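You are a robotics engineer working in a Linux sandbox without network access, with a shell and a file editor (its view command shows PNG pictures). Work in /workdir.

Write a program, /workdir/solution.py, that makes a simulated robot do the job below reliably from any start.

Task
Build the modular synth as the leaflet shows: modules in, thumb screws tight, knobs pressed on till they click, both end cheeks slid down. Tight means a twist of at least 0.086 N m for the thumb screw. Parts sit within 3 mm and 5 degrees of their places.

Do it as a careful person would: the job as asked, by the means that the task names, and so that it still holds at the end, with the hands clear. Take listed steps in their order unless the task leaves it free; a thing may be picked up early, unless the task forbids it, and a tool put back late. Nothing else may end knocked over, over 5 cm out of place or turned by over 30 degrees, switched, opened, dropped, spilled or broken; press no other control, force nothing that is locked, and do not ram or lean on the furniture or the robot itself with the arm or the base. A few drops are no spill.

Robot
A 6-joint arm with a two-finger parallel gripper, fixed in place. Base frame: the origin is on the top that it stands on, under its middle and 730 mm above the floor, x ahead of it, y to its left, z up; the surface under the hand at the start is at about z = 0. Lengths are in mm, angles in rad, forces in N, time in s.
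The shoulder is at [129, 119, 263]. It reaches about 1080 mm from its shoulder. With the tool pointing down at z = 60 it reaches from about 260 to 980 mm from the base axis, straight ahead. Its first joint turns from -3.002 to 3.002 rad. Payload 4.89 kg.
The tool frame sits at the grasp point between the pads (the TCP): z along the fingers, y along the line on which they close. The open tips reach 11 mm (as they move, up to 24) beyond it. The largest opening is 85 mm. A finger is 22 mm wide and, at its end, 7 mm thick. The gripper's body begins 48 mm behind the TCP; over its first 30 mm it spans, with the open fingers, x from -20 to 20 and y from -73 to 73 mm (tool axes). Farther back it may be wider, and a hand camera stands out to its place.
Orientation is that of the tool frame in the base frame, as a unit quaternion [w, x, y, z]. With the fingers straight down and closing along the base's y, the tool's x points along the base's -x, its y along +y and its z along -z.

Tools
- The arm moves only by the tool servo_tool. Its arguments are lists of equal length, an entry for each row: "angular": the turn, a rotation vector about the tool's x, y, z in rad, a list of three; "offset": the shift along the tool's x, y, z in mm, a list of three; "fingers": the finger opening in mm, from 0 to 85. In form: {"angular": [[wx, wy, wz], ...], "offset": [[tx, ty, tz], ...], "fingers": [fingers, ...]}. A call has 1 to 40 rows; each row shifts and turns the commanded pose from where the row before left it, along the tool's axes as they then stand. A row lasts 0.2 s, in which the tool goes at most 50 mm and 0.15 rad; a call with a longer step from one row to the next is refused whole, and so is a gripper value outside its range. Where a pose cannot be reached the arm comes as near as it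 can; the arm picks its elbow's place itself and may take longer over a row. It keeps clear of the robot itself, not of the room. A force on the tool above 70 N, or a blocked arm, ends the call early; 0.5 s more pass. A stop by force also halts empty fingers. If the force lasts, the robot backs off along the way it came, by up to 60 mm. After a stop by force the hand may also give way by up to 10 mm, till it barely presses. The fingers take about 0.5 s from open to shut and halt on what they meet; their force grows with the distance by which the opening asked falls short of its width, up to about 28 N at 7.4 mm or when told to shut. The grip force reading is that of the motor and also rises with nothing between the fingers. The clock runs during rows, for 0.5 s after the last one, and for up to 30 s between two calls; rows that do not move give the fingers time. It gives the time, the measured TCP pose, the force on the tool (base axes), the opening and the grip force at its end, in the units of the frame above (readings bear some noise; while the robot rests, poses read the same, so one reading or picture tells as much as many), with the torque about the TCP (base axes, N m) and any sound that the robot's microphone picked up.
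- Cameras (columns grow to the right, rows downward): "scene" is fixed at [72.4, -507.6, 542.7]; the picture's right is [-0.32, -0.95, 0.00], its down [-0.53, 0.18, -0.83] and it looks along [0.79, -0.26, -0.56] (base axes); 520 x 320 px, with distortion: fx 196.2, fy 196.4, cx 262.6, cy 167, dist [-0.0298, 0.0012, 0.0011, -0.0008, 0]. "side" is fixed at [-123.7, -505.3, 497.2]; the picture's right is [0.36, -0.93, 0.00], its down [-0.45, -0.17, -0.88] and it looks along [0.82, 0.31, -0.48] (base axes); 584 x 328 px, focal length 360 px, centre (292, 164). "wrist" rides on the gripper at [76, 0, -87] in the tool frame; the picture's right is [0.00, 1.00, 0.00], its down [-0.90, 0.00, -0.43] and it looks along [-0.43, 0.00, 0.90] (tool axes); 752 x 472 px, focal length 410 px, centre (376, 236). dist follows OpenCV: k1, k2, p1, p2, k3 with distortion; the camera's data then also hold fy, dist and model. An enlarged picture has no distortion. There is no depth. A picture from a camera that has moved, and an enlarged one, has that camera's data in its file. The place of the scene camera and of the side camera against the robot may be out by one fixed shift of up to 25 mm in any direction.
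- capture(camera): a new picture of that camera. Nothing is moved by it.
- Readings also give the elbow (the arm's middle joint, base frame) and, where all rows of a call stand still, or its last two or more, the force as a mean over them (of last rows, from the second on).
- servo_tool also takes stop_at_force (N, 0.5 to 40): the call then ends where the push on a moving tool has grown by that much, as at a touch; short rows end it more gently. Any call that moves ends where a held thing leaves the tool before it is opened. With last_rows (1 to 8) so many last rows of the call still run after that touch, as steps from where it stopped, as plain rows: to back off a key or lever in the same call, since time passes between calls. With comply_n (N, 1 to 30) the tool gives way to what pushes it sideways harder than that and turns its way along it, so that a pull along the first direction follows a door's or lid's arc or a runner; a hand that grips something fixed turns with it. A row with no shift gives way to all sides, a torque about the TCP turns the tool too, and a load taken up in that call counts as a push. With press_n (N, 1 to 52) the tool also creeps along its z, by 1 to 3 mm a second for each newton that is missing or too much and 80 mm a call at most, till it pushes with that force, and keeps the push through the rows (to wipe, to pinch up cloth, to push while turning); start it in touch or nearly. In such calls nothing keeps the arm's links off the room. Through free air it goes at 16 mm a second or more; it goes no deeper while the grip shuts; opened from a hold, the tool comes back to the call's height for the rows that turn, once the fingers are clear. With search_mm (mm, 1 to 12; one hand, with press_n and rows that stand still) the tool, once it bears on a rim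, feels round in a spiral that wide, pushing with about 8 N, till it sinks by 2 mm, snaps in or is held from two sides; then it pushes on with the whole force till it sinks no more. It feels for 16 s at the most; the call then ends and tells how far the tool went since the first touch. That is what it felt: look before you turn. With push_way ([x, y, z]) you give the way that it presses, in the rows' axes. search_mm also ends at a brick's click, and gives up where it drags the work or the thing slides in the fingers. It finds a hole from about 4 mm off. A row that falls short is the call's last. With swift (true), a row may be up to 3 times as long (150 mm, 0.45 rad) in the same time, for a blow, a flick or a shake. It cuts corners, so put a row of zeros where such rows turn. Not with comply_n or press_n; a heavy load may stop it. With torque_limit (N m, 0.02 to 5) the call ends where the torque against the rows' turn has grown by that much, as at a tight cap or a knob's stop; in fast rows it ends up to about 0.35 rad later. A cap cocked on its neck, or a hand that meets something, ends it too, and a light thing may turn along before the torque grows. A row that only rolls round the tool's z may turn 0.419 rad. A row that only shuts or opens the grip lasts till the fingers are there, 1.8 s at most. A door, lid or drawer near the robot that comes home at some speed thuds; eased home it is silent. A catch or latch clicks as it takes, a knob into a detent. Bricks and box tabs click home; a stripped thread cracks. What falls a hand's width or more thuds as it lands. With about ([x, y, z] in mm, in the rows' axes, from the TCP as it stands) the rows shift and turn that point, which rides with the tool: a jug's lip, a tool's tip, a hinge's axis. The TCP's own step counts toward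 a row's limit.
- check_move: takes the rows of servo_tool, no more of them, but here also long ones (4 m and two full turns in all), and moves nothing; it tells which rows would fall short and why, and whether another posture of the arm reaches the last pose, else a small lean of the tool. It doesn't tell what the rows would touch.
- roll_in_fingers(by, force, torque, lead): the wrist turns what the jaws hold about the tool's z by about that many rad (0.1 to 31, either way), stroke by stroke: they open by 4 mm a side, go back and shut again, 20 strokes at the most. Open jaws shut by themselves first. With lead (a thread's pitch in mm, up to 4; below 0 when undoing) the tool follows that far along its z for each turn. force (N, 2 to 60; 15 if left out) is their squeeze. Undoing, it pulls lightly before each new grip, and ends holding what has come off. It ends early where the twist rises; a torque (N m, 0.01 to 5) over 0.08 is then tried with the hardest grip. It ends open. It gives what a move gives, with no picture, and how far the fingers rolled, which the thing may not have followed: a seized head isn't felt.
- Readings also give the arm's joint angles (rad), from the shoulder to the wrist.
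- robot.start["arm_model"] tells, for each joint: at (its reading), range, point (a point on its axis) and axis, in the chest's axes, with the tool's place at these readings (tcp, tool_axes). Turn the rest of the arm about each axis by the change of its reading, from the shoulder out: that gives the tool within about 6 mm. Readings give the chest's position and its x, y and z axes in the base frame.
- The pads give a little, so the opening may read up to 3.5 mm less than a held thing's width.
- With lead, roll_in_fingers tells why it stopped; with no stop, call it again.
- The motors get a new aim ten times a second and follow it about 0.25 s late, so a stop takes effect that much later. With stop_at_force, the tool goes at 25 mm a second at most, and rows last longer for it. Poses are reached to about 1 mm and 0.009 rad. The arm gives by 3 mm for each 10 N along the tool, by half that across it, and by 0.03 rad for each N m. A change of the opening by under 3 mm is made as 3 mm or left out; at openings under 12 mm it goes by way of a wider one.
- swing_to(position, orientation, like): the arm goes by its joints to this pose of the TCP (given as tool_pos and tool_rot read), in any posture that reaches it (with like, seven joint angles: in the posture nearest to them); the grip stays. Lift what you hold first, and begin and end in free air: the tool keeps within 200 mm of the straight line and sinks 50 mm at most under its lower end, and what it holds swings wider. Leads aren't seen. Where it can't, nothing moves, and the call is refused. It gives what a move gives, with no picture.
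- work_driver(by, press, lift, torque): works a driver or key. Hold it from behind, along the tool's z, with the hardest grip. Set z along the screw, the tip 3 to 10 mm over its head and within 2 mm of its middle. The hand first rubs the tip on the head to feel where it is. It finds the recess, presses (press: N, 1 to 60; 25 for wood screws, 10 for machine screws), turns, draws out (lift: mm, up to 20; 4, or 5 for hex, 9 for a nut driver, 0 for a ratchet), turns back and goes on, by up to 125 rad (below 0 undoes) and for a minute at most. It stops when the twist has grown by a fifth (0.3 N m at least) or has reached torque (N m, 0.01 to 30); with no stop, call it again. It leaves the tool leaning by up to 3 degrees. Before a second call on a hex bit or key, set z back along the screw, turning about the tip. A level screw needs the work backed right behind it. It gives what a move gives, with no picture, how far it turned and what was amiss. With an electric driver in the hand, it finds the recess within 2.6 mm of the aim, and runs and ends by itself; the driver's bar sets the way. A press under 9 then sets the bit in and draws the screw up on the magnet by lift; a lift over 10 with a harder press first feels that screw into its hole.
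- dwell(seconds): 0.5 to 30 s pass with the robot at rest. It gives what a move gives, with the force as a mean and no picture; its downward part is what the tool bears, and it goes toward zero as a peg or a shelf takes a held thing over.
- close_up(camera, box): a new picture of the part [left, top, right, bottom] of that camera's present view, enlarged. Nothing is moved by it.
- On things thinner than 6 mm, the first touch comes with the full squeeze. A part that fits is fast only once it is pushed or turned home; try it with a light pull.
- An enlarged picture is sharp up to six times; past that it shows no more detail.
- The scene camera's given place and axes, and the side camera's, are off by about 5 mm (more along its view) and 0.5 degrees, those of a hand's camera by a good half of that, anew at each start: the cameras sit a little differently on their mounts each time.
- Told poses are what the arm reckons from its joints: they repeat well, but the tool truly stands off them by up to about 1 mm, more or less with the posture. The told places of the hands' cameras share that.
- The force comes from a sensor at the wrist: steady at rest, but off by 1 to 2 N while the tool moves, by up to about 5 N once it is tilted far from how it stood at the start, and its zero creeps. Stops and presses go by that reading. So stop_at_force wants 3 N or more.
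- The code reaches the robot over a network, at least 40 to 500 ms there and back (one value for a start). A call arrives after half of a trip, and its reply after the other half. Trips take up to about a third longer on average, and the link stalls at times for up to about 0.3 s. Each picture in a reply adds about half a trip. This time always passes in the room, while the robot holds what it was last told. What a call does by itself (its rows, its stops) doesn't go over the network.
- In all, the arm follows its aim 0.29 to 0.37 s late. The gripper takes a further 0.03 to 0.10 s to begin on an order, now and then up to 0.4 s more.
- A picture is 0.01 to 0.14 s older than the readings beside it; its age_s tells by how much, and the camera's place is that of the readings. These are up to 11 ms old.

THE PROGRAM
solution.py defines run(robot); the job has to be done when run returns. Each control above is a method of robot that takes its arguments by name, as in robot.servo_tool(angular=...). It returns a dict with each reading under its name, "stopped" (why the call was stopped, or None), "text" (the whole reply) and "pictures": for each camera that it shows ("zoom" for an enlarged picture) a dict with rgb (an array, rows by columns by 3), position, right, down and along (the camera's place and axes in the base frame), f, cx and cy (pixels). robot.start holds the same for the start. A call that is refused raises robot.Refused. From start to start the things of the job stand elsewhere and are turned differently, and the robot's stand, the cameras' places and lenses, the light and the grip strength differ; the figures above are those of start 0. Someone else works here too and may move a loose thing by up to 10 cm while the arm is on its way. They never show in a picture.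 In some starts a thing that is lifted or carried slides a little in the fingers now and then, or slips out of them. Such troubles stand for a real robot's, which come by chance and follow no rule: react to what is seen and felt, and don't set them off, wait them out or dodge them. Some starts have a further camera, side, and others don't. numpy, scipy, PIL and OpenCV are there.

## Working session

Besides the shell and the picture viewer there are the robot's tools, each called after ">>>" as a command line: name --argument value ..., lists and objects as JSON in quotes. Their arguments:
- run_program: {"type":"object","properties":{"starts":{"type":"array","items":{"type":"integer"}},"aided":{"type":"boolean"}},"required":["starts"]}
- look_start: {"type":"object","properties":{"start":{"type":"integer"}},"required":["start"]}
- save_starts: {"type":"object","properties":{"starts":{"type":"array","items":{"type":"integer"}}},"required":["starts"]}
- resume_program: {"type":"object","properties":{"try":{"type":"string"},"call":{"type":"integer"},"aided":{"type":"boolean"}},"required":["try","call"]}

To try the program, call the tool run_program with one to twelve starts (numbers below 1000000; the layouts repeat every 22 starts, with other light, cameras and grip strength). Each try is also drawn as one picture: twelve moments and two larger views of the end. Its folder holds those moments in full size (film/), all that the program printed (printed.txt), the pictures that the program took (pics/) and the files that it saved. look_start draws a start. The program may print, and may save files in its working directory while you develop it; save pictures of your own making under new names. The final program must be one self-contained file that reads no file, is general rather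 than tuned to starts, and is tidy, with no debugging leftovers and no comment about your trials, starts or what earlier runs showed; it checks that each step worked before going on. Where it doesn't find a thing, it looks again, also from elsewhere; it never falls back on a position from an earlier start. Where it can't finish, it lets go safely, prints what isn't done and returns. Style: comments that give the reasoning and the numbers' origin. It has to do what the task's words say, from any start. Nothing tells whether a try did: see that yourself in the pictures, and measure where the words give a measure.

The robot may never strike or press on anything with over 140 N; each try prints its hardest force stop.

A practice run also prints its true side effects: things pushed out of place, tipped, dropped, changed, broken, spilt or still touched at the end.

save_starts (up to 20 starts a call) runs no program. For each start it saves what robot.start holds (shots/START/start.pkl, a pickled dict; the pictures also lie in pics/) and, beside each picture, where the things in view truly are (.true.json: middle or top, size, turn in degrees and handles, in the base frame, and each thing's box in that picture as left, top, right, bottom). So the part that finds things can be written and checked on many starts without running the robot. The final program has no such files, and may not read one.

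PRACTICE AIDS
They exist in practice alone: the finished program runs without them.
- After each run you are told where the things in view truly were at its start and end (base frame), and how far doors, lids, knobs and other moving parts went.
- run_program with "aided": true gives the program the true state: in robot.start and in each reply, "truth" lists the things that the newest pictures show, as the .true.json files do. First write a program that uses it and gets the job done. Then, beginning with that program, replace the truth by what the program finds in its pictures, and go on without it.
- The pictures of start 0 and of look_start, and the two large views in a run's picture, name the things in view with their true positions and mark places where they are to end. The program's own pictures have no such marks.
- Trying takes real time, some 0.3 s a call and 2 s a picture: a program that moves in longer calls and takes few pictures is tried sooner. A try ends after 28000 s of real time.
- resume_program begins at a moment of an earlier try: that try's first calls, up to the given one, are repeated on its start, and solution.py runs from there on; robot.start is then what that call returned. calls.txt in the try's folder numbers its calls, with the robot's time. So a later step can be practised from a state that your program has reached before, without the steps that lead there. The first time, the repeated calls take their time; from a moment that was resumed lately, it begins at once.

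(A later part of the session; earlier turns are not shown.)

```bash
cd /workdir && cat src/60_arm.py; sed -n 1,260p src/70_job.py
```

```text
# ------------------------------------------------------------------------------------------------
# The arm: moves, the gripper and the wrist camera
# ------------------------------------------------------------------------------------------------

class Arm:
    def __init__(self, robot):
        self.robot, self.reading, self.lens = robot, robot.start, Lens()
        # Rows count from the commanded pose, which the arm only follows in steps of 1 mm and
        # 0.009 rad. Keeping track of it stops those steps from adding up.
        self.aimed, self.opening = self.tool, min(self.width, 85.0)
        # What the fingers hold, as a thing in the tool frame, and how wide it was when they closed.
        self.held, self.held_width = None, 0.0
        self.heard = []
        first = Picture(robot.start["pictures"]["wrist"], self.lens, self.tool, self.width)
        self.camera_in_tool, self.optics = inverse(self.tool) @ first.told, (first.size, first.focal)

    @property
    def tool(self):
        w, x, y, z = self.reading["tool_rot"]
        return pose(Rotation.from_quat([x, y, z, w]).as_matrix(), self.reading["tool_pos"])

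    @property
    def joints(self):
        return np.delete(self.reading["joint angles"], 2)

    @property
    def width(self):
        return self.reading["gripper_width"]

    @property
    def carried(self):
        return self.held.at(self.tool @ self.held.frame)

    def call(self, name, aimed=None, **arguments):
        try:
            self.reading = getattr(self.robot, name)(**arguments)
        except self.robot.Refused as refusal:
            raise Trouble(f"{name} was refused: {refusal}") from refusal
        arrived = aimed is not None and not self.reading["stopped"] and "out of reach" not in self.reading["text"]
        # The arm stands within half a step of its commanded pose; any more is an error of the tracking.
        ahead = inverse(self.tool) @ aimed if arrived else pose()
        self.aimed = self.tool @ shift(np.clip(ahead[:3, 3], -0.6, 0.6)) @ turn(np.clip(turn_between(pose(), ahead), -0.005, 0.005))
        self.heard += [row for row in self.reading["text"].splitlines() if row.startswith("heard")]
        # Even a module's panel or a screw's shank would keep the fingers 2 mm apart.
        if self.held is not None and self.width < 1.2:
            name, self.held = self.held.name, None
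            raise Lost(f"the {name} left the fingers")
        return self.reading["stopped"]

    def follow(self, poses, touch=None):
        """Go through the poses. With touch, stop where the push grows by that many N and say if it did."""
        poses = [self.aimed, *poses]
        for first in range(0, len(poses) - 1, 40):
            pairs = list(zip(poses[first:first + 40], poses[first + 1:]))
            stopped = self.call(
                "servo_tool", pairs[-1][1], angular=[turn_between(*pair).tolist() for pair in pairs],
                offset=[(inverse(here) @ there)[:3, 3].tolist() for here, there in pairs],
                fingers=[float(self.opening)] * len(pairs), **({"stop_at_force": touch} if touch else {}))
            if stopped and touch:
                return True
            if stopped:
                raise Blocked(f"a move was stopped: {stopped}")
        if distance(self.tool, poses[-1]) > 12:
            self.aimed = self.tool
            raise Blocked("a move fell short")
        return False

    def along(self, *goals, step=20.0, touch=None):
        """Go in straight lines through the goals, by step mm a row."""
        legs = zip([self.aimed, *goals], goals)
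        return self.follow([row for leg in legs for row in straight(*leg, step)] + [goals[-1]], touch)

    def rise(self, height, step=20.0):
        self.along(shift(height * Z) @ self.aimed, step=step)

    def set_fingers(self, opening):
        self.opening = opening
        self.follow([self.aimed] * 3)

    def picture(self, *things, margin=10.0):
        """A new wrist picture: the whole view, or enlarged so that things and a margin round them fill it."""
        if things:
            size, focal = self.optics
            into = inverse(self.tool @ self.camera_in_tool @ self.lens.error)
            local = np.vstack([apply(into @ thing.frame, thing.shape.points) for thing in things])
            depth = np.maximum(local[:, 2:], 30)
            low, high = (np.clip(pick(size / 2 + focal * (local[:, :2] + side * margin) / depth, axis=0), 0, size)
                         for pick, side in ((np.min, -1), (np.max, 1)))
            # Enlarging shows more detail up to six times.
            half = size / 2 * max(((high - low) / size).max(), 1 / 5.5)
            middle = np.clip((low + high) / 2, half, size - half)
            corners = np.rint(np.r_[middle - half, middle + half]).astype(int).tolist()
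            data = self.robot.close_up(camera="wrist", box=corners)["pictures"]["zoom"]
        else:
            data = self.robot.capture(camera="wrist")["pictures"]["wrist"]
        return Picture(data, self.lens, self.tool, self.width, self.held and self.carried)


# ------------------------------------------------------------------------------------------------
# The job
# ------------------------------------------------------------------------------------------------

class Seat:
    """Where a part ends, in the skiff's frame.

    host is the seat of the module that the part goes into, if any. way lists the points (outward, up)
    by which it goes there: at the first it is about to meet what it fits into, and at the last the
    fingers let go.
    """

    def __init__(self, label, name, shape, frame, host, way):
        self.label, self.name, self.shape, self.frame, self.host, self.way = label, name, shape, frame, host, way


def list_seats():
    """The leaflet's steps in their order."""
    panel = RAIL_TOP + PANEL_THICK
    # A module's can has to pass between the rails, beside pins that end 59 mm up.
    modules = [Seat(f"{name} module", name, MODULE, flat(x, 0, 0, MODULE_SEATED), None, [(0, 59 - MODULE_SEATED), (0, 0)])
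               for name, x in zip(MODULES, BAYS)]
    # A tight screw's collar lies on the panel. It stands by itself once its tip is 2 mm into the rail.
    screws = [Seat(f"thumb screw of the {module.name}", "screw", SCREW, flat(x, HOLE_Y, 0, panel - 10), module, [(0, 10), (0, 5.5)])
              for module, x in zip(modules, BAYS)]
    # A knob clicks home just above the nut, 11.5 mm down the shaft.
    knobs = [Seat(f"{row} {name}", name, KNOB, flat(x, y, 0, panel + 3.5), module, [(0, 11.5), (0, 4)])
             for name, module, x in zip(KNOBS, modules, BAYS) for row, y in (("rear", SHAFT_Y), ("front", -SHAFT_Y))]
    # A cheek keeps off the rails' ends until the dovetail's tapered top is in its slot, and ends on the
    # floor plate. The inner finger cannot follow it below the panels.
    cheeks = [Seat(f"{end} cheek", "cheek", CHEEK, flat(side * (RAIL_END + CHEEK_HALF + 0.3), 0, yaw, FLOOR_TOP), None,
                   [(1.5, panel - FLOOR_TOP), (1.5, 40), (0, 35), (0, 9)])
              for end, side, yaw in (("left", -1, np.pi), ("right", 1, 0))]
    return modules + screws + knobs + cheeks


# Camera places (x, y, z, yaw, pitch) for an overview: two rows along the table, above the leaflet's
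# top, and two views across it.
STATIONS = ((250, -130, 480, 0, 0.2), (430, -130, 480, 0, 0.2), (610, -130, 480, 0, 0.2), (790, -100, 410, 0, -0.1),
            (830, -200, 400, -1.3, 0), (750, -400, 410, 0, -0.1), (600, -400, 480, 0, 0.2), (420, -400, 480, 0, 0.2),
            (240, -400, 480, 0, 0.2), (400, -130, 480, -1.8, 0.1))
# Each new overview is shifted and turned (x, y, yaw), so that it sees what was hidden before.
DETOURS = ((0, 0, 0), (-50, 50, -0.3), (25, -25, -0.5), (-20, 20, 0.25))
# Views (yaw, pitch, distance) that differ enough to tell the camera's error from the skiff's place.
SKIFF_VIEWS = ((-2.2, 0.1, 280), (-0.9, -0.45, 300), (-0.2, 0.45, 400), (0.9, 0, 240), (2.2, 0.1, 280))

# Where a part lands beside its hole, the aim is shifted by each of these in turn (mm, in the seat's axes).
PROBES = ((0, 0), (0, 0), (1, 0), (-1, 0), (0, 1), (0, -1), (1.3, 1.3), (-1.3, -1.3), (1.3, -1.3), (-1.3, 1.3))

# A screw's tip feels for the panel this far along the rail from its hole.
BESIDE = 7.0

# Mishaps come singly, so a step that has failed this often will not work.
ATTEMPTS = 8

# The wrist's force reading is off by up to 2 N while it moves, so a touch is twice that.
TOUCH = 4.0
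# The task asks for 0.086 N m; the wrist's reading of it wavers by about 0.02.
TIGHT, PITCH = 0.11, 0.7


class Builder:
    def __init__(self, robot):
        self.arm, self.world = Arm(robot), World(Kinematics(robot.start))
        self.seats, self.finished = list_seats(), []
        self.surveys = 0

    # ---- moving and looking ----

    def travel(self, goal, opening=None):
        arm = self.arm
        if opening is not None and arm.held is None:
            arm.opening = opening
        width = arm.held_width if arm.held else max(arm.width, arm.opening)
        # The still row lets the arm, which lags by a third of a second, come to rest before a picture.
        try:
            arm.follow(self.world.route(arm.aimed, arm.joints, goal, width, arm.held) + [goal])
        except Blocked:
            self.world.barred.append(goal)
            raise

    def pictures_from(self, poses, *things):
        """Pictures from those of the poses that the arm can get to."""
        pictures = []
        for tool in poses:
            if self.world.spare(tool, 85, self.world.things(), self.arm.held) >= 10:
                self.travel(tool, 85.0)
                pictures.append(self.arm.picture(*things, margin=25))
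        if len(pictures) < 3:
            raise Trouble("there are too few places to look from")
        return pictures

    def find_view(self, thing, liking, nearest=250):
        """Go to the free place that shows a thing best, and whose line of sight is liked most."""
        for away in nearest * np.array([1, 1.3, 1.7]):
            views = list(self.world.views(thing, away))
            if views:
                return self.travel(max(views, key=lambda view: view[2] + liking(view[1]))[0], 85.0)
        raise Trouble(f"there is no place to look at the {thing.name} from")

    def look_at(self, thing, liking=lambda sight: 0.0, nearest=250):
        self.find_view(thing, liking, nearest)
        return self.arm.picture(thing, margin=14)

    # ---- finding ----

    def survey(self):
        """Find the room, the skiff and all loose parts anew."""
        arm, world = self.arm, self.world
        x, y, aside = DETOURS[self.surveys % len(DETOURS)]
        self.surveys += 1
        if world.room is None:
            arm.rise(max(380 - arm.tool[2, 3], 0), 40)
        pictures = self.pictures_from(shift(np.add(place, (x, y, 0))) @ downward(yaw + aside, pitch) @ shift(-CAMERA_AT)
                                      for *place, yaw, pitch in STATIONS)
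        if world.skiff is None:
            # Most of the middle of the work space is bare table.
            middle = level(0, 5)[40:85, 25:85]
            arm.lens.table = np.nanmedian([picture.sample(middle, picture.tints) for picture in pictures], axis=(0, 1, 2))
        if world.skiff is None or support(world.assembly, pictures, world.around_assembly()) < SURE:
            self.locate_skiff(pictures)
        survey = Survey(pictures)
        room = Room(survey)
        fixed = [world.skiff, *map(world.seated, world.filled)]
        for thing in fixed:
            survey.strike(thing)
        wanted = [seat.name for seat in self.seats if seat not in world.filled]
        if arm.held:
            wanted.remove(arm.held.name)
        world.strip, world.loose = find_parts(survey, wanted, [room.leaflet, *fixed])
        room.note_clutter(survey)
        world.room = room

    def locate_skiff(self, overview):
        """Find the skiff and which way round it stands, and on first sight calibrate the camera on it."""
        arm, world = self.arm, self.world
        survey = Survey(overview)
        room, shape = Room(survey), skiff_with(world.modules)
        worth, skiff = find_skiff(survey, shape)
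        if worth < FAINT:
            raise Lost("the skiff was not found")
        survey.strike(skiff)
        room.note_clutter(survey)
        first = world.skiff is None
        world.room, world.skiff, world.strip, world.loose = room, Thing("skiff", SKIFF, skiff.frame), None, []
        top = apply(skiff.frame, RAIL_TOP * Z)
        outward = np.arctan2(top[1], top[0] - 60) - 0.25
        pictures = self.pictures_from((aimed_at(top, outward + yaw, pitch, away) for yaw, pitch, away in SKIFF_VIEWS), skiff)
        ends = [fit_resting(end, pictures, [], reach=12) for end in (skiff, turned_round(skiff))]
        if first:
            ends = [calibrate(arm.lens, ends[0], pictures, [])]
            ends.append(turned_round(ends[0]))
        skiff = max(ends, key=lambda end: evidence(end, pictures, []) if world.modules else hole_depth(end, pictures))
        if first:
            skiff = calibrate(arm.lens, skiff, pictures, [])
        if support(skiff, pictures, []) < SURE:
            world.skiff = None if first else world.skiff
            raise Lost("what looked like the skiff is something else")
        world.skiff = world.skiff.at(skiff.frame)

    def inspect(self, part):
        """Look closely at a loose part: is it there, is it what it seemed, and which way round is it?"""
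        world, name = self.world, part.name
        others = world.things(but=part)
        if part.shape is CHEEK:
            # The slot shows in a slanting view of a broad face, and the other face is plain.
            pictures = [self.look_at(part, lambda sight: min(side * sight @ part.frame[:3, 0], 0.6)) for side in (-1, 1)]
        else:
            pictures = [self.look_at(part)]
        worth, seen = 1.0, part
        if part.shape.flanks:
            # A round thing may have rolled a little.
            worth, seen = max((find_small(name, x, y, world.strip, pictures, others)
                               for x, y, _ in (part.bulk, colour_middle(name, part.bulk, pictures[0]))), key=lambda pair: pair[0])
        if seen.shape is KNOB and seen.stage == 1:
            # Only a look along a knob on its side tells which end has the bore.
            pictures = [self.look_at(seen, lambda sight: abs(sight @ seen.frame[:3, 2]))]
        if worth >= SURE and seen.shape is not SCREW:
            worth, seen = either_end(seen, pictures, others)
        if worth < SURE:
            part.name = "clutter"
            return False
        part.name, part.shape, part.frame = seen.name, seen.shape, seen.frame
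        return seen.name == name

    def candidates(self, name):
        """Each loose part that a close look bears out as the one wanted, the likeliest first."""
        for part in list(self.world.loose):
            if part.name == name and self.inspect(part):
                yield part

    # ---- picking up and putting down ----

    def fetch(self, seat):
        """End up holding a part for the seat, in a grasp that can put it there."""
        place = self.world.place_of(seat)
        # At worst another part is moved out of the way, and this one is set down at every stage of RESTS.
        for _ in range(6):
            blocked = []
            for part in self.candidates(seat.name):
                grasp = self.world.direct_grasp(part, place)
                if grasp:
                    return self.take(part, grasp)
                if self.bring_nearer(part):
                    break
                blocked.append(part)
            else:
                if not any(self.inspect(other) and self.bring_nearer(other) for part in blocked for other in self.world.blockers(part)):
                    break
        raise Lost(f"no {seat.name} was found that the hand can get at")

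    def bring_nearer(self, part):
        """Move a part to a free place from which it can be taken to its seat. False if there is no way."""
        seat = next((seat for seat in self.seats if seat.name == part.name and seat not in self.world.filled), None)
        plan = seat and self.world.relay(part, self.world.place_of(seat))
        if plan:
            self.take(part, plan[0])
            self.put_down([plan[1]])
        return bool(plan)

    def take(self, part, grasp):
        arm, world = self.arm, self.world
        self.travel(grasp.hover, grasp.opening)
        pictures, others = [arm.picture(part)], world.things(but=part)
        seen = fit_resting(part, pictures, others, reach=4)
        if merit(seen, pictures, others) < FAINT:
            raise Lost(f"the {part.name} is no longer where it was")
        correction = seen.frame @ inverse(part.frame)
        tool, part.frame = correction @ grasp.tool, seen.frame
        if arm.along(between(correction @ grasp.hover, tool, 0.5), tool, step=5, touch=TOUCH) and distance(arm.tool, tool) > 2.5:
            arm.along(grasp.hover)
            raise Lost(f"the hand met something on its way to the {part.name}")
        arm.set_fingers(0.0)
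        # A part that lies askew or has toppled may turn between the pads, and only needs to be held.
        low, high = (7, grasp.width + 9) if grasp.askew or part.stage else (grasp.width - 2.5, grasp.width + 2.5)
        if not low < arm.width < high:
            width = arm.width
            arm.set_fingers(grasp.opening)
            arm.along(grasp.hover)
            raise Lost(f"the fingers closed to {width:.0f} mm on the {part.name}, not to {grasp.width:.0f}")
        world.loose.remove(part)
        arm.held, arm.held_width = grasp.held, min(arm.width, grasp.width)
        arm.along(shift(UNSEAT * Z) @ tool, correction @ grasp.lifted, step=12)

    def measure_held(self, picture):
        arm = self.arm
        worth, seen = fit_held(arm.carried, picture.of_carried(), apply(arm.tool, (tip_depth(arm.held_width) - 6) * Z))
        if worth < SURE:
            raise Trouble(f"the {seen.name} does not sit in the fingers as it should")
        arm.held = seen.at(inverse(arm.tool) @ seen.frame)

    def let_go(self):
        arm = self.arm
        part, arm.held = arm.carried, None
        arm.set_fingers(arm.held_width + LET_GO)
        arm.rise(70, 12)
        return part
```

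```bash
cd /workdir && sed -n 260,520p src/70_job.py
```

```text
    def put_down(self, places):
        """Set what is held on the table, in the first of the places that the hand can get to."""
        arm, world = self.arm, self.world
        for place in places:
            for tool in world.ways_to(place, arm.held, arm.held_width, world.things())[:1]:
                self.travel(shift(30 * Z) @ tool)
                arm.along(shift(-4 * Z) @ tool, step=2, touch=TOUCH)
                world.loose.insert(0, self.let_go().at(place.frame))
                return
        raise Trouble(f"there is no place to put the {arm.held.name} down")

    # ---- building ----

    def refit(self, seat, picture):
        """Refit the skiff, and the module that a seat belongs to."""
        world = self.world
        others = world.around_assembly()
        seen = fit(world.assembly, [picture], others, [[4, 0, 0, 0, 0, 0], [0, 4, 0, 0, 0, 0], [0, 0, 0, 0, 0, 0.02]],
                   world.seated(seat).middle, reach=4)
        if support(seen, [picture], others) < SURE:
            raise Lost("the skiff is no longer where it was")
        world.skiff = world.skiff.at(seen.frame)
        if seat.host:
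            module = fit_resting(world.seated(seat.host), [picture], world.things(but=seat.host), reach=1.5)
            world.offsets[seat.host] = inverse(world.skiff.frame) @ module.frame @ inverse(seat.host.frame)

    def measure_skiff(self, seat):
        """Measure a seat and what the hand holds in one picture, so that they share its errors."""
        arm = self.arm
        picture = arm.picture(self.world.seated(seat.host or seat), *[arm.carried] if arm.held else [], margin=15)
        if arm.held:
            self.measure_held(picture)
        self.refit(seat, picture)

    def measure_hole(self, seat):
        """Where a screw's hole shows, from where it was thought to be, while the tip rests beside it.

        The camera sees a held screw at a flat slant, at which height and distance cannot be told apart.
        With the tip and the hole in one plane, a picture gives the step between them all the same.
        """
        arm, world = self.arm, self.world
        picture = arm.picture(arm.carried, margin=12)
        self.measure_held(picture)
        module, tip = world.seated(seat.host), arm.carried.frame[:3, 3]
        sight, above = tip - picture.eye, apply(inverse(module.frame), tip)[2] - PANEL_TOP
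        if abs(above) > 2.5:
            raise Trouble(f"the screw's tip met something {above:.0f} mm above the panel")
        guess = module.at(shift(above * sight / sight[2]) @ module.frame)
        seen = fit(guess, [picture], world.things(but=seat.host), [[2, 0, 0, 0, 0, 0], [0, 2, 0, 0, 0, 0]], reach=2)
        return seen.middle - module.middle

    def aim(self, seat, offset, near=None):
        """The tool pose, turned like the present one, that has the held part at an offset from its seat."""
        arm, frame = self.arm, self.world.seated(seat).frame @ shift(offset)
        if seat.shape.flanks:
            frame = frame @ turn(yaw_of(inverse(frame) @ (arm.aimed if near is None else near) @ arm.held.frame) * Z)
        return frame @ inverse(arm.held.frame)

    def lower(self, seat, miss):
        """Try to lower the held part into its seat. If it lands on something else, lift it off again."""
        arm, ((outward, meets), *_, (_, last)) = self.arm, seat.way
        arm.along(self.aim(seat, (outward, 0, meets + 5)), step=10, touch=2 * TOUCH)
        self.measure_skiff(seat)
        # A part that ends on something is sent 2 mm farther, so that the touch tells when it is there.
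        stops = [self.aim(seat, (x + miss[0], miss[1], z)) for x, z in [(outward, meets + 3), *seat.way[:-1], (0, last or -2)]]
        arm.along(stops[0], step=4)
        arm.along(*stops[1:], step=1.5, touch=2.5 * TOUCH)
        self.measure_held(arm.picture(arm.carried))
        height = (inverse(self.world.seated(seat).frame) @ arm.carried.frame)[2, 3]
        if height > last + 2.5:
            arm.rise(meets + 5 - height, 4)
        return height <= last + 2.5

    def thread(self, seat, miss):
        """Try to stand the held screw in its hole. If it lands on the rim, lift it off again."""
        arm, ((_, meets), (_, last)) = self.arm, seat.way
        arm.along(self.aim(seat, (BESIDE, 0, meets + 5)), step=10, touch=2 * TOUCH)
        if not arm.along(self.aim(seat, (BESIDE, 0, meets - 4)), step=1.5, touch=TOUCH):
            raise Trouble("the screw's tip does not find the panel")
        error, panel = shift(self.measure_hole(seat)), arm.carried.frame[2, 3]
        arm.along(shift(3 * Z) @ arm.aimed, error @ self.aim(seat, (*miss, meets + 3)), step=4)
        arm.along(error @ self.aim(seat, (*miss, last - 1)), step=1.5, touch=1.5 * TOUCH)
        # On the rim of the rail's hole, the tip gets up to 3.2 mm under the panel's top.
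        depth = panel - arm.carried.frame[2, 3]
        if depth < 3.9:
            arm.rise(depth + 5, 4)
        return depth >= 3.9

    def insert(self, seat):
        """Bring the held part into its seat and let go."""
        arm, world = self.arm, self.world
        ways = world.ways_to(world.place_of(seat), arm.held, arm.held_width, world.things())
        if not ways:
            raise Trouble(f"the {seat.name} cannot be put in as it is held")
        outward, meets = seat.way[0]
        self.travel(self.aim(seat, (outward, 0, meets + 40), ways[0]))
        self.measure_skiff(seat)
        attempt = self.thread if seat.shape is SCREW else self.lower
        if not any(attempt(seat, miss) for miss in PROBES):
            raise Trouble(f"the {seat.label} does not go in")
        self.let_go()
        world.filled.append(seat)

    def measure_seated(self, seat):
        """How far above its seat a part is. Raises Lost if it is not there."""
        world = self.world
        self.find_view(world.seated(seat), lambda sight: min(np.hypot(*sight[:2]), 0.7))
        pictures = [self.arm.picture(world.seated(seat.host or seat), margin=25)]
        if seat.host:
            self.refit(seat, pictures[0])
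        part, others, rise = world.seated(seat), world.things(but=seat), seat.way[-1][1] / 2
        seen = fit(part.at(shift(rise * Z) @ part.frame), pictures, others,
                   [[0, 0, rise + 3, 0, 0, 0], [0.5, 0, 0, 0, 0, 0], [0, 0.5, 0, 0, 0, 0]], reach=rise + 3)
        if merit(seen, pictures, others) < FAINT:
            world.filled.remove(seat)
            raise Lost(f"the {seat.label} is not in its place")
        return seen.frame[2, 3] - part.frame[2, 3]

    def hand_over(self, point, opening, rise, yaws):
        """Bring the fingertips, pointing down, to rise mm above a point. Returns their pose at the point."""
        world = self.world
        poses = [shift(point) @ downward(yaw, pitch) @ shift(-tip_depth(opening) * Z) for pitch in (0, -0.15, -0.3) for yaw in yaws]
        things = world.things()
        free = [tool for tool in poses if world.spare_along([shift(up * Z) @ tool for up in (3, 15, rise)], opening, things) >= 0]
        if not free:
            raise Trouble("the hand cannot get at the skiff from above")
        tool = min(free, key=lambda tool: abs(world.kinematics.solve(tool)[5]) + 100 * (1 + tool[2, 2]))
        self.travel(shift(rise * Z) @ tool, opening)
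        return tool

    def tighten(self, seat, height):
        """Turn a screw by its head until the twist has risen to TIGHT."""
        arm, world = self.arm, self.world
        # The tips stay 4 mm above the panel when the screw is down.
        grip = apply(world.seated(seat).frame, (0, 0, 14.5 + height))
        tool = self.hand_over(grip, 28.0, 45, yaw_of(world.skiff.frame) + np.arange(8) * np.pi / 4)
        before = world.seated(seat).frame
        self.measure_skiff(seat)
        tool = shift(world.seated(seat).frame[:3, 3] - before[:3, 3]) @ tool
        if arm.along(shift(20 * Z) @ tool, tool, step=4, touch=TOUCH):
            raise Trouble(f"the hand met something on its way to the {seat.label}")
        stopped = None
        for _ in range(6):
            stopped = stopped or arm.call("roll_in_fingers", by=25, force=15, torque=TIGHT, lead=PITCH)
        arm.opening = arm.width
        arm.rise(60, 15)
        if "torque asked" not in (stopped or ""):
            raise Trouble(f"the {seat.label} did not come tight: {stopped}")

    def press(self, seat, height, force):
        """Push a part down with the closed fingertips."""
        arm, world = self.arm, self.world
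        top = apply(world.seated(seat).frame, (0, 0, seat.shape.high[2]))
        tool = self.hand_over(top + max(height, 0) * Z, 0.0, 30, yaw_of(world.skiff.frame) + np.arange(4) * np.pi / 2)
        arm.along(shift(4 * Z) @ tool, step=8, touch=TOUCH)
        # The arm gives by 0.3 mm for each newton.
        arm.along(shift(-(max(height, 0) + 0.3 * force + 4) * Z) @ tool, step=1.5, touch=force)
        arm.along(shift(40 * Z) @ tool, step=15)

    def finish(self, seat, sounds):
        """Do what a part needs after it is let go, and check that it is home."""
        arm = self.arm
        height = self.measure_seated(seat)
        for force in (22, 28, 34):
            if seat.shape is SCREW:
                self.tighten(seat, height)
            elif seat.shape is KNOB or height > 1.5:
                self.press(seat, height, force)
            else:
                return
            height = self.measure_seated(seat)
            if height < 1.5 and (seat.shape is not KNOB or any("snap" in sound for sound in arm.heard[sounds:])):
                return
        raise Trouble(f"the {seat.label} is not home: it stands {height:.1f} mm high")

    def withdraw(self):
        """Back off upward from wherever a step broke off. No plan is needed for the way just come."""
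        arm = self.arm
        with contextlib.suppress(Trouble):
            arm.along(shift(np.clip(200 - arm.tool[2, 3], 0, 70) * Z) @ arm.aimed, step=5, touch=3 * TOUCH)

    def unburden(self, seat):
        """Set down what is held, if possible so that it can be taken straight to its seat again."""
        part, world = self.arm.carried, self.world
        stopovers = world.stopovers(part.shape, RESTS[part.shape][0][0], world.free_spots(None))
        good = (stopover for stopover in stopovers if world.leads_on(part, world.place_of(seat), stopover))
        self.put_down(itertools.chain(good, world.last_resorts(part)))

    def build(self, seat):
        """One step of the leaflet. After a mishap, everything is looked for anew."""
        arm, world, sounds, trouble = self.arm, self.world, len(self.arm.heard), None
        for _ in range(ATTEMPTS):
            try:
                if trouble or world.skiff is None:
                    self.survey()
                # A fresh grasp is the cure for a part that sits badly in the fingers.
                if arm.held and not isinstance(trouble, Lost):
                    self.unburden(seat)
                if seat not in world.filled:
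                    if arm.held is None:
                        self.fetch(seat)
                    sounds = len(arm.heard)
                    self.insert(seat)
                self.finish(seat, sounds)
                self.finished.append(seat)
                return
            except Trouble as latest:
                trouble = latest
                print(f"{seat.label}: {trouble}")
                self.withdraw()
        raise Trouble(f"giving up on the {seat.label}")

    def review(self):
        """Look over the whole synth, and name each seat whose part does not show in it."""
        world = self.world
        across = world.skiff.frame[:3, 1]
        pictures = [self.look_at(world.assembly, lambda sight: min(side * sight @ across, 0.3), 330) for side in (-1, 1)]
        for seat in self.seats:
            part, others = world.seated(seat), world.things(but=seat)
            if max(support(fit_resting(part, [picture], others, 2), [picture], others) for picture in pictures) < SURE:
                yield seat

    def work(self):
        for seat in self.seats:
            self.build(seat)
        for seat in self.review():
            self.finished.remove(seat)
            self.build(seat)

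    def leave(self):
        """End with empty hands, clear of the work."""
        if self.arm.held:
            self.put_down(self.world.last_resorts(self.arm.carried))
        self.travel(HUB, 85.0)


def run(robot):
    builder = Builder(robot)
    for stage in (builder.work, builder.leave):
        try:
            stage()
        except Trouble as trouble:
            print(trouble)
    left = [seat.label for seat in builder.seats if seat not in builder.finished]
    print("Not done: " + ", ".join(left) if left else "The synth is built.")
```

```bash
cd /workdir && cat dev_tail.py build.py ed.py rs.py t13.py t14.py lg.sh
```

```text
# ======================= DEV HARNESS (not in the final program) =======================
import pickle, io, base64, time, traceback, zlib
np.set_printoptions(precision=1, suppress=True, linewidth=200)
_SH = dict(SKIFF=SKIFF, MODULE=MODULE, CHEEK=CHEEK, SCREW=SCREW, KNOB=KNOB, STRIP=STRIP, LEAFLET=LEAFLET, **{f'sk{i}': skiff_with(i) for i in range(5)})
_D = dict(calls=0, pics=0, depth=0, t=0., events=[], truth=None, b=None)
_F = open('log.txt', 'w')
def _log(*a): print(f"{_D['calls']:4d} p{_D['pics']:<3d} {_D['t']:6.0f} " + ' ' * _D['depth'], *a, file=_F, flush=True)
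def _enc(o):
    b = _D['b']
    if isinstance(o, Thing): return ('T', o.name, next((k for k, v in _SH.items() if v is o.shape), None), o.frame)
    if isinstance(o, Seat): return ('S', b.seats.index(o))
    if isinstance(o, Picture): return ('P', o.index, o.tool, o.opening_, [_enc(t) for t in o.blinds[1:]])
    if isinstance(o, (list, tuple)): return [_enc(x) for x in o]
    return o
def _dec(o, b):
    if isinstance(o, tuple) and o[0] == 'T': return Thing(o[1], _SH.get(o[2], SKIFF), o[3])
    if isinstance(o, tuple) and o[0] == 'S': return b.seats[o[1]]
    if isinstance(o, list): return [_dec(x, b) for x in o]
    return o
def _snap(b):
    w = b.world
    return dict(lens=dict(b.arm.lens.__dict__), held=_enc(b.arm.held), held_width=b.arm.held_width, opening=b.arm.opening, surveys=b.surveys, finished=_enc(b.finished), cam=b.arm.camera_in_tool, focal=b.arm.optics,
                room=w.room and {k: _enc(v) for k, v in w.room.__dict__.items()}, offsets=[(_enc(k), v) for k, v in w.offsets.items()], kin=dict(w.kinematics.__dict__),
                world={k: _enc(getattr(w, k)) for k in ('skiff', 'strip', 'loose', 'filled')})
def _restore(b, s):
    w = b.world; b.arm.lens.__dict__.update(s['lens']); b.arm.held = _dec(s['held'], b); b.arm.held_width = s['held_width']; b.arm.opening = s['opening']; b.surveys = s['surveys']; b.finished = _dec(s['finished'], b)
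    b.arm.camera_in_tool = s['cam']; b.arm.optics = s['focal']; w.kinematics.__dict__.update(s['kin'])
    if s['room']: w.room = Room.__new__(Room); w.room.__dict__.update({k: _dec(v, b) for k, v in s['room'].items()})
    for k, v in s['offsets']: w.offsets[_dec(k, b)] = v
    for k, v in s['world'].items(): setattr(w, k, _dec(v, b))
def _say(o):
    if isinstance(o, Thing):
        f = o.frame; return f"<{o.name} {o.middle} yaw {yaw_of(f) / DEG:.1f} z{np.round(f[:3, 2], 2).tolist()}>" if abs(f[2, 2]) < .9999 else f"<{o.name} {o.middle} yaw {yaw_of(f) / DEG:.1f}>"
    if isinstance(o, Seat): return o.label
    if isinstance(o, Grasp): return f"grasp(tilt {np.arccos(min(1, -o.tool[2, 2])) / DEG:.0f} w{o.width} o{o.opening} askew {o.askew})"
    if isinstance(o, (float, np.floating)): return f"{o:.2f}"
    if isinstance(o, (bool, int, str)) or o is None: return str(o)
    return '.'
_TR = {}; _REAL = collections.Counter()
def _odd(T):
    for t in T or []:
        k = (t['name'], tuple(np.round(np.array(t['centre']) / 6)))
        tl = t.get('tilt') or 0
        if k not in _TR and (8 < tl if 'screw' not in t['name'] else 8 < tl < 80 or tl > 100): _log('ODD', t['name'], t['centre'], t['yaw'], tl)
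        _TR[k] = 1
class _Proxy:
    def __init__(s, r): s._r = r; s.start = r.start; s.Refused = r.Refused
    def __getattr__(s, n):
        def f(**k):
            w0 = time.time(); r = getattr(s._r, n)(**k); _REAL[n] += time.time() - w0; _D['calls'] += 1; _D['t'] = r.get('t', _D['t'])
            if r.get('pictures'): _D['pics'] += 1; _D['truth'] = r.get('truth'); _odd(r.get('truth'))
            else:
                extra = [l for l in r['text'].splitlines() if l.startswith(('heard', 'fingers rolled', 'out of reach'))]
                _log(f"~{n[:5]} n{len(k.get('fingers', []))} f{k.get('stop_at_force', '')} -> {r['tool_pos']} w{r['gripper_width']} F{r['force']}", (r['stopped'] or '')[:70], *extra)
            return r
        return f
_pinit = Picture.__init__
def _pi(s, data, lens, tool, opening, *a): _pinit(s, data, lens, tool, opening, *a); s.index = _D['pics']; s.opening_ = opening
Picture.__init__ = _pi
def _wrap(cls, name):
    f = getattr(cls, name)
    def g(s, *a, **k):
        if name in ('build', 'insert', 'finish', 'take') and _D['b']:
            open(f"state_{_D['calls']:04d}_{name}.pkl", 'wb').write(zlib.compress(pickle.dumps(_snap(_D['b'])))) if name == 'build' else None
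        _log(name, *map(_say, a)); _D['depth'] += 1; t0 = time.process_time()
        try:
            r = f(s, *a, **k)
            if name == 'survey':
                _log('lens', s.arm.lens.error[:3, 3], 'skiff', _say(s.world.skiff), 'far', s.world.room.far, 'leaflet', s.world.room.leaflet.frame[:2, 3]); _log('loose', ' '.join(f"{p.name}{np.round(p.middle[:2]).astype(int).tolist()}" for p in s.world.loose))
            if name == 'measure_held': _log('held', s.arm.held.frame[:3, 3], np.round(s.arm.held.frame[:3, 2], 3).tolist(), _say(s.arm.carried), _true(s.arm.carried))
            if name in ('measure_skiff', 'measure_hole'): _log('skiff', _say(s.world.skiff), 'seat', _say(s.world.seated(a[0])))
            if name == 'inspect': _log('->', r, _say(a[0]), _true(a[0]))
            if name == 'measure_seated': _log('->', _say(r), _true(s.world.seated(a[0])))
            return r
        except Trouble as e:
            if not hasattr(e, 'seen'): e.seen = 1; _log('!!!', type(e).__name__, e)
            raise
        finally: _D['depth'] -= 1
    setattr(cls, name, g)
def _true(th):
    T = [t for t in _D['truth'] or [] if th.name in t['name']]
    if not T: return ''
    t = min(T, key=lambda t: np.linalg.norm(np.array(t['centre']) - th.middle)); return f"TRUE {t['centre']} yaw {t['yaw']} tilt {t.get('tilt')}"
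for _n in _WRAP:
    if hasattr(Builder, _n): _wrap(Builder, _n)
def _spy(name):
    f = globals()[name]
    def g(thing, pictures, others):
        r = f(thing, pictures, others); who = traceback.extract_stack(limit=2)[0].name
        if hasattr(Builder, who) and 1:
            _log(f"{name} {r:.2f} in {who}"); _D['events'].append((who, name, r, _enc(thing), _enc(pictures), _enc(others), dict(pictures[0].lens.__dict__)))
        return r
    globals()[name] = g
_spy('support'); _spy('merit')
_bo = best_of
def best_of(guesses, pictures, others, *a, **k):
    r = _bo(guesses, pictures, others, *a, **k)
    if len(pictures) < 4: _log(f"best_of {r[0]:.2f} {r[1].name}"); _D['events'].append(('inspect', 'merit', r[0], _enc(r[1]), _enc(pictures), _enc(others), dict(pictures[0].lens.__dict__)))
    return r
_fh = fit_held
def fit_held(thing, picture, pads):
    r = _fh(thing, picture, pads); _log(f"fit_held {r[0]:.2f} moved {distance(r[1].frame, thing.frame):.1f} {np.linalg.norm(turn_between(r[1].frame, thing.frame)) / DEG:.1f}deg"); _D['events'].append(('held', 'support', r[0], _enc(r[1]), _enc([picture]), [], dict(picture.lens.__dict__))); return r
_lo = lead_over
def lead_over(*a):
    r = _lo(*a); _log(f"lead {r:.1f}"); return r
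_binit = Builder.__init__
def _bi(s, robot):
    if _STATE:
        st = pickle.loads(zlib.decompress(base64.b64decode(_STATE))); robot.start = dict(robot.start, **pickle.loads(base64.b64decode(_START)))
    _binit(s, robot); _D['b'] = s
    if _STATE: _restore(s, st)
    if _ONLY: s.seats[:] = s.seats[:_ONLY]
Builder.__init__ = _bi
_build = Builder.build
def _b2(s, seat, *a):
    if _STATE and seat in s.finished and not _D.get('begun'): return
    _D['begun'] = 1
    return _build(s, seat, *a)
Builder.build = _b2
_run = run
def run(robot):
    t0 = time.time()
    try: _run(_Proxy(robot))
    except Exception: _log(traceback.format_exc()); print(traceback.format_exc()[-900:])
    finally:
        pickle.dump(_D['events'], open('events.pkl', 'wb')); print(f"calls {_D['calls']} pics {_D['pics']} t {_D['t']:.0f} real {time.time() - t0:.0f} cpu {time.process_time():.0f} from {time.strftime('%H:%M', time.gmtime(t0))}"); _log({k: round(v) for k, v in _REAL.items()})
"""build.py [final | only=N | state=path]"""
import sys,glob,base64,pickle,re
src=''.join(open(f).read() for f in sorted(glob.glob('/workdir/src/*.py')))
a=dict(x.split('=') if '=' in x else (x,1) for x in sys.argv[1:])
if 'final' not in a:
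    st=start=None
    if 'state' in a:
        st=base64.b64encode(open(a['state'],'rb').read()).decode()
        s=pickle.load(open('/workdir/shots/0/start.pkl','rb')); w=dict(s['pictures']['wrist']); import numpy as np; w['rgb']=w['rgb'][:2,:2]
        start=base64.b64encode(pickle.dumps(dict(arm_model=s['arm_model'],pictures={'wrist':w}))).decode()
    names=[n for n in re.findall(r'    def (\w+)\(',src[src.index('class Builder'):]) if n not in ('__init__','travel','aim','pictures_from','look_at','candidates','at','review','work')]
    src+=f"\n_STATE={st!r}\n_START={start!r}\n_ONLY={int(a.get('only',0))}\n_WRAP={names!r}\n"+open('/workdir/dev_tail.py').read()
open('/workdir/solution.py','w').write(src); compile(src,'s','exec')
def sub(f,a,b,n=1):
    f='/workdir/src/'+f; s=open(f).read(); assert a in s,(f,a); open(f,'w').write(s.replace(a,b,n))
def cut(f,a,b,new):
    f='/workdir/src/'+f; s=open(f).read(); i=s.index(a); j=s.index(b,i) if b else len(s); open(f,'w').write(s[:i]+new+s[j:])
G,SH,FI,SU,PL,AR,JO='10_geometry.py','20_shapes.py','30_fit.py','40_survey.py','50_plan.py','60_arm.py','70_job.py'
"""restore a Builder offline from a state file"""
from dv import *
import zlib,types
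def dec(o,b):
    if isinstance(o,tuple) and o[0]=='T': return Thing(o[1],SHP.get(o[2],SKIFF),o[3])
    if isinstance(o,tuple) and o[0]=='S': return b.seats[o[1]]
    if isinstance(o,list): return [dec(x,b) for x in o]
    return o
def restore(path):
    s=pickle.loads(zlib.decompress(open(path,'rb').read())); b=Builder.__new__(Builder); b.seats=list_seats()
    k=Kinematics.__new__(Kinematics); k.__dict__.update(s['kin']); w=b.world=World(k)
    w.room=Room.__new__(Room); w.room.__dict__.update({k:dec(v,b) for k,v in s['room'].items()})
    for k,v in s['offsets']: w.offsets[dec(k,b)]=v
    for k,v in s['world'].items(): setattr(w,k,dec(v,b))
    b.lens=Lens(); b.lens.__dict__.update(s['lens']); return b
# odd rests: offline planner test
from t7 import *
rng=np.random.default_rng(int(sys.argv[1]))
for s in map(int,sys.argv[1:]):
    W=world_of(s); out=[]; seats=list_seats(); home=HUB
    for seat in seats:
        part=next((p for p in W.loose if p.name==seat.name),None)
        if part is None: W.filled.append(seat); continue
        if rng.random()<(.6 if seat.shape is not KNOB else .35):
            st=rng.integers(1,len(RESTS[part.shape])); rest=RESTS[part.shape][st][rng.integers(len(RESTS[part.shape][st]))]
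            for k in range(30):
                cand=part.at(flat(*part.bulk[:2]+rng.normal(0,8+2*k,2),rng.uniform(0,6.3))@rest)
                if all(o.gap(cand.points).min()>1 for o in W.things(but=part)) and cand.points[:,0].max()<W.room.far and cand.points[:,1].min()>W.room.side: break
            part.frame=cand.frame; tag=f'{seat.name[:3]}{np.degrees(np.arccos(np.clip(part.frame[2,2],-1,1))):.0f}:'; t0=time.time(); place=W.place_of(seat)
            for k in range(6):
                if W.direct_grasp(part,place): tag+='ok'; break
                p=part; plan=W.relay(p,place)
                if not plan:
                    for o in W.blockers(part):
                        plan=W.relay(o,W.place_of(next(x for x in seats if x.name==o.name and x not in W.filled)))
                        if plan: p=o; tag+='B'; break
                if not plan: tag+=f'FAIL{np.round(part.middle[:2])}'; break
                g=plan[0]; 
                try:
                    W.route(home,W.kinematics.solve(home),g.hover,g.opening,None)
                    with W.without(p):
                        t=W.ways_to(plan[1],g.held,g.width,W.things())[0]; W.route(g.lifted,W.kinematics.solve(g.lifted),shift(30*Z)@t,g.width,g.held)
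                except Trouble: tag+='NOROUTE'
                drop=(t@g.held.frame)[2,3]-plan[1].frame[2,3]
                p.frame=plan[1].frame; tag+=f"{np.degrees(np.arccos(min(1,-g.tool[2,2]))):.0f}{'a'*g.askew}/{np.degrees(np.arccos(min(1,-t[2,2]))):.0f}d{drop:.0f}>s{p.stage} "
            print(s,tag+f'({time.time()-t0:.0f}s)',flush=True)
        W.loose.remove(part); W.filled.append(seat)
from t7 import *
W=world_of(0); seats=list_seats(); x,y,_=W.free_spots(None)[0]; W.loose=[]
for name,shape in (('screw',SCREW),('red knob',KNOB),('filter',MODULE)):
  for st,rests in list(enumerate(RESTS[shape]))[1:]:
    part=Thing(name,shape,flat(x,y,0.3)@rests[0]); W.loose=[part]; print(name,st,part.stage,'grips',len(list(grips_on(part,False))),'grasps',len(list(W.grasps(part,False))))
    for to in range(st+1):
        so=W.stopovers(shape,RESTS[shape][to][0],[(x,y,130)]); gs=list(W.grasps(part,False,so[0])); print('  to',to,len(gs),[sum(bool(W.ways_to(s,g.held,g.width,W.things(but=part))) for s in so) for g in gs[:12]])
#!/bin/bash
# lg.sh run from to  : compact log by call numbers
awk -v a=$2 -v b=$3 '$1>=a && $1<=b' /workdir/runs/$1/log.txt | grep -v -E 'measure_held \.|measure_skiff [a-z]|hand_over|let_go$|loose |yellow knob$' | sed -e 's/stopped in row \([0-9]*\): the force.*aske/TOUCH r\1/' -e 's/  */ /g' | cut -c1-${4:-170}
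```

```bash
cd /workdir && cat t7.py dv.py | head -120; cat ev.py
```

```text
# planner test on stored worlds
from dv import *
SH=lambda n: MODULE if n in MODULES else CHEEK if n=='cheek' else SCREW if n=='screw' else KNOB
def world_of(s):
    d=pickle.load(open(f'data/world{s}.pkl','rb')); st=pickle.load(open(f'shots/{s}/start.pkl','rb'))
    W=World(Kinematics(st)); R=Room.__new__(Room); R.far,R.side,R.bare,R.heights=d['far'],d['side'],d['bare'],d['heights']; R.leaflet=Thing('leaflet',LEAFLET,d['leaflet'])
    R.heights=cv2.resize(R.heights,level(0,2).shape[1::-1],interpolation=cv2.INTER_NEAREST); R.heights[143:]=0; R.heights[98:,12:]=np.minimum(R.heights[98:,12:],42)
    W.room=R; W.skiff=Thing('skiff',SKIFF,d['skiff']); W.strip=Thing('strip',STRIP,d['strip']); W.loose=[Thing(n,SH(n),f) for n,f in d['parts']]
    R.bare=R.bare.copy()
    for t in W.loose+[W.skiff,W.strip]:
        m=~R.bare&(np.linalg.norm(level(0)[...,:2]-t.middle[:2],axis=2)<t.shape.radius+20); R.bare[m]=t.gap(level(t.middle[2])[m])<15
    return W
if __name__=='__main__':
  for s in map(int,sys.argv[1:]):
    W=world_of(s); out=[]; T0=time.time(); seats=list_seats(); home=shift((550,-180,330))@downward(0)
    def desc(g):
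        t=f'{np.degrees(np.arccos(min(1,-g.tool[2,2]))):.0f}'+'a'*g.askew+'e'*(g.width==24)
        try: W.route(home,W.kinematics.solve(home),g.hover,g.opening,None); W.route(g.lifted,W.kinematics.solve(g.lifted),home,g.width,g.held)
        except Trouble as e: t+='NOROUTE'
        return t
    def nearer(p):
        st=next(x for x in seats if x.name==p.name and x not in W.filled); plan=W.relay(p,W.place_of(st))
        if plan:
            W.loose.remove(p); t=desc(plan[0]); W.loose.insert(0,p); p.frame=plan[1].frame; return t+'>'
    for seat in seats:
        t0=time.time(); part=next((p for p in W.loose if p.name==seat.name),None)
        if part is None: out.append(seat.name[:3]+':none'); W.filled.append(seat); continue
        place=W.place_of(seat); tag=''
        if not any(list(W.views(part,a)) for a in (250,330,420)): tag+='NOVIEW'
        for k in range(4):
            g=W.direct_grasp(part,place)
            if g: W.loose.remove(part); tag+=desc(g); break
            t=nearer(part)
            if not t:
                for o in W.blockers(part):
                    t=nearer(o)
                    if t: t=f'[{o.name} {t}]'; break
            if not t: tag+=f'FAIL{np.round(part.middle[:2])}'; W.loose.remove(part); break
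            tag+=t
        W.filled.append(seat); out.append(f'{seat.name[:3]}:{tag}'+(f'({time.time()-t0:.0f}s)' if time.time()-t0>4 else ''))
    print(s,' '.join(out),round(time.time()-T0),flush=True)
import glob,pickle,time,sys
exec(''.join(open(f).read() for f in sorted(glob.glob('/workdir/src/*.py'))))
np.set_printoptions(precision=2,suppress=True,linewidth=200)
def load(s):
    m,tr,log=pickle.load(open(f'/workdir/data/log{s}.pkl','rb')); mount=Lens(); seen=[]
    for l in log:
        if l['name'][0]!='g':
            l['P']=Picture(l['pic'],mount,l['tool'],l['w']); l['P'].rgb=l['pic']['rgb']
    for l in log[:8]:
        for t in l['truth']:
            if true_thing(t) and not any(t['name']==o['name'] and t['centre']==o['centre'] for o in seen): seen.append(t)
    return mount,log,seen
def true_thing(t):
    n=t['name']; x,y,z=t['centre']; yaw=t['yaw']*DEG
    if 'skiff' in n: return Thing('skiff',SKIFF,flat(x,y,yaw))
    if 'module' in n: return Thing(n.split()[0],MODULE,flat(x,y,yaw,26. if z>45 else 0))
    if 'cheek' in n: return Thing('cheek',CHEEK,flat(x,y,yaw))
    if 'knob' in n: return Thing(n,KNOB,flat(x,y,0,0 if z<12 else z-8.5))
    if 'screw' in n: return Thing('screw',SCREW,flat(x,y,0,z-12) if z>12 else flat(x,y,yaw,8)@turn(np.pi/2*Y)@shift(-12*Z))
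def overlay(P,things,others=(),k=2,crop=True):
    im=cv2.resize(P.rgb[...,::-1].copy(),None,fx=k,fy=k,interpolation=cv2.INTER_CUBIC); allp=[]
    for th in things:
        tr=Trace(th,P,others,1.)
        if not len(tr.points): continue
        pl,w=tr.nearest(np.zeros(len(tr.points)),2*tr.noise)
        for p,ww in zip(P.project(tr.points)-.5,w):
            q=(p+.5)*k-.5; allp.append(q); cv2.circle(im,(int(q[0]*16),int(q[1]*16)),20,(0,255,0) if ww>.4 else (255,0,255),-1,cv2.LINE_AA,4)
    if crop and allp:
        a=np.maximum(np.min(allp,0)-25,0).astype(int); b=(np.max(allp,0)+25).astype(int); im=im[a[1]:b[1],a[0]:b[0]]
    return im
def sheet(ims,n,w,h,out='/workdir/v/a.png'):
    M=np.zeros((h*((len(ims)+n-1)//n),w*n,3),np.uint8)
    for i,im in enumerate(ims):
        s=min(w/im.shape[1],h/im.shape[0]); im=cv2.resize(im,(max(1,int(im.shape[1]*s)),max(1,int(im.shape[0]*s))),interpolation=cv2.INTER_AREA)
        M[i//n*h:i//n*h+im.shape[0],i%n*w:i%n*w+im.shape[1]]=im
    cv2.imwrite(out,M)
def err(m): return np.r_[m.error[:3,3],Rotation.from_matrix(m.error[:3,:3]).as_rotvec()/DEG]
import json,os
SHP=dict(SKIFF=SKIFF, MODULE=MODULE, CHEEK=CHEEK, SCREW=SCREW, KNOB=KNOB, STRIP=STRIP, LEAFLET=LEAFLET, **{f'sk{i}': skiff_with(i) for i in range(5)})
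class Run:
    def __init__(s,d):
        s.d=d if '/' in d else 'runs/'+d; s.files=[f for f in sorted(glob.glob(s.d+'/pics/*.png'),key=lambda f:int(os.path.basename(f).split('_')[0])) if not os.path.basename(f).startswith('000_')]
        s.ev=pickle.load(open(s.d+'/events.pkl','rb')); s.lens=Lens()
        import re; n=int(re.findall(r'^ *\d+ p(\d+)',open(s.d+'/log.txt').read(),re.M)[-1]); s.files=s.files[max(len(s.files)-n,0):]
    def dec(s,o):
        if isinstance(o,tuple) and o[0]=='T': return Thing(o[1],SHP.get(o[2]),o[3])
        if isinstance(o,tuple) and o[0]=='P':
            f=s.files[o[1]-1]; j=json.load(open(f[:-3]+'json')); j['rgb']=cv2.imread(f)[...,::-1].copy()
            P=Picture(j,s.lens,o[2],o[3],*s.dec(o[4])); P.rgb=j['rgb']; P.index=o[1]; return P
        if isinstance(o,list): return [s.dec(x) for x in o]
        return o
    def events(s,who=None,name=None,pics=None):
        for w,kind,r,th,P,O,lens in s.ev:
            if (who and w not in who) or (name and not any(n in th[1] for n in name.split(','))) or (pics and P[-1][1] not in pics): continue
            s.lens.__dict__.update(lens); yield w,r,s.dec(th),s.dec(P),s.dec(O)
def label(im,t,h=300):
    im=cv2.resize(im,None,fx=h/im.shape[0],fy=h/im.shape[0],interpolation=cv2.INTER_AREA) if im.shape[0]>h else im.copy()
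    cv2.putText(im,t,(3,16),0,.5,(0,0,0),3); cv2.putText(im,t,(3,16),0,.5,(255,255,255),1); return im
"""ev.py run pics(a,b,c-d) [cols] [cell height] [crop]"""
from dv import *
R=Run(sys.argv[1]); pics=[i for p in sys.argv[2].split(',') for i in (range(int(p.split('-')[0]),int(p.split('-')[-1])+1))]
n=int(sys.argv[3]) if len(sys.argv)>3 else 4; h=int(sys.argv[4]) if len(sys.argv)>4 else 280; crop=len(sys.argv)<=5
best={}
for w,r,th,P,O in R.events(pics=pics):
    for p in P[-2:]:
        k=(p.index,w)
        if k not in best or w!='inspect' or r>best[k][0]: best[k]=(r,label(overlay(p,[th],O,crop=crop),f'p{p.index} {w[:12]} {th.name[:6]} {r:.2f}',h))
sheet([best[k][1] for k in sorted(best)],n,int(h*1.5),h)
```

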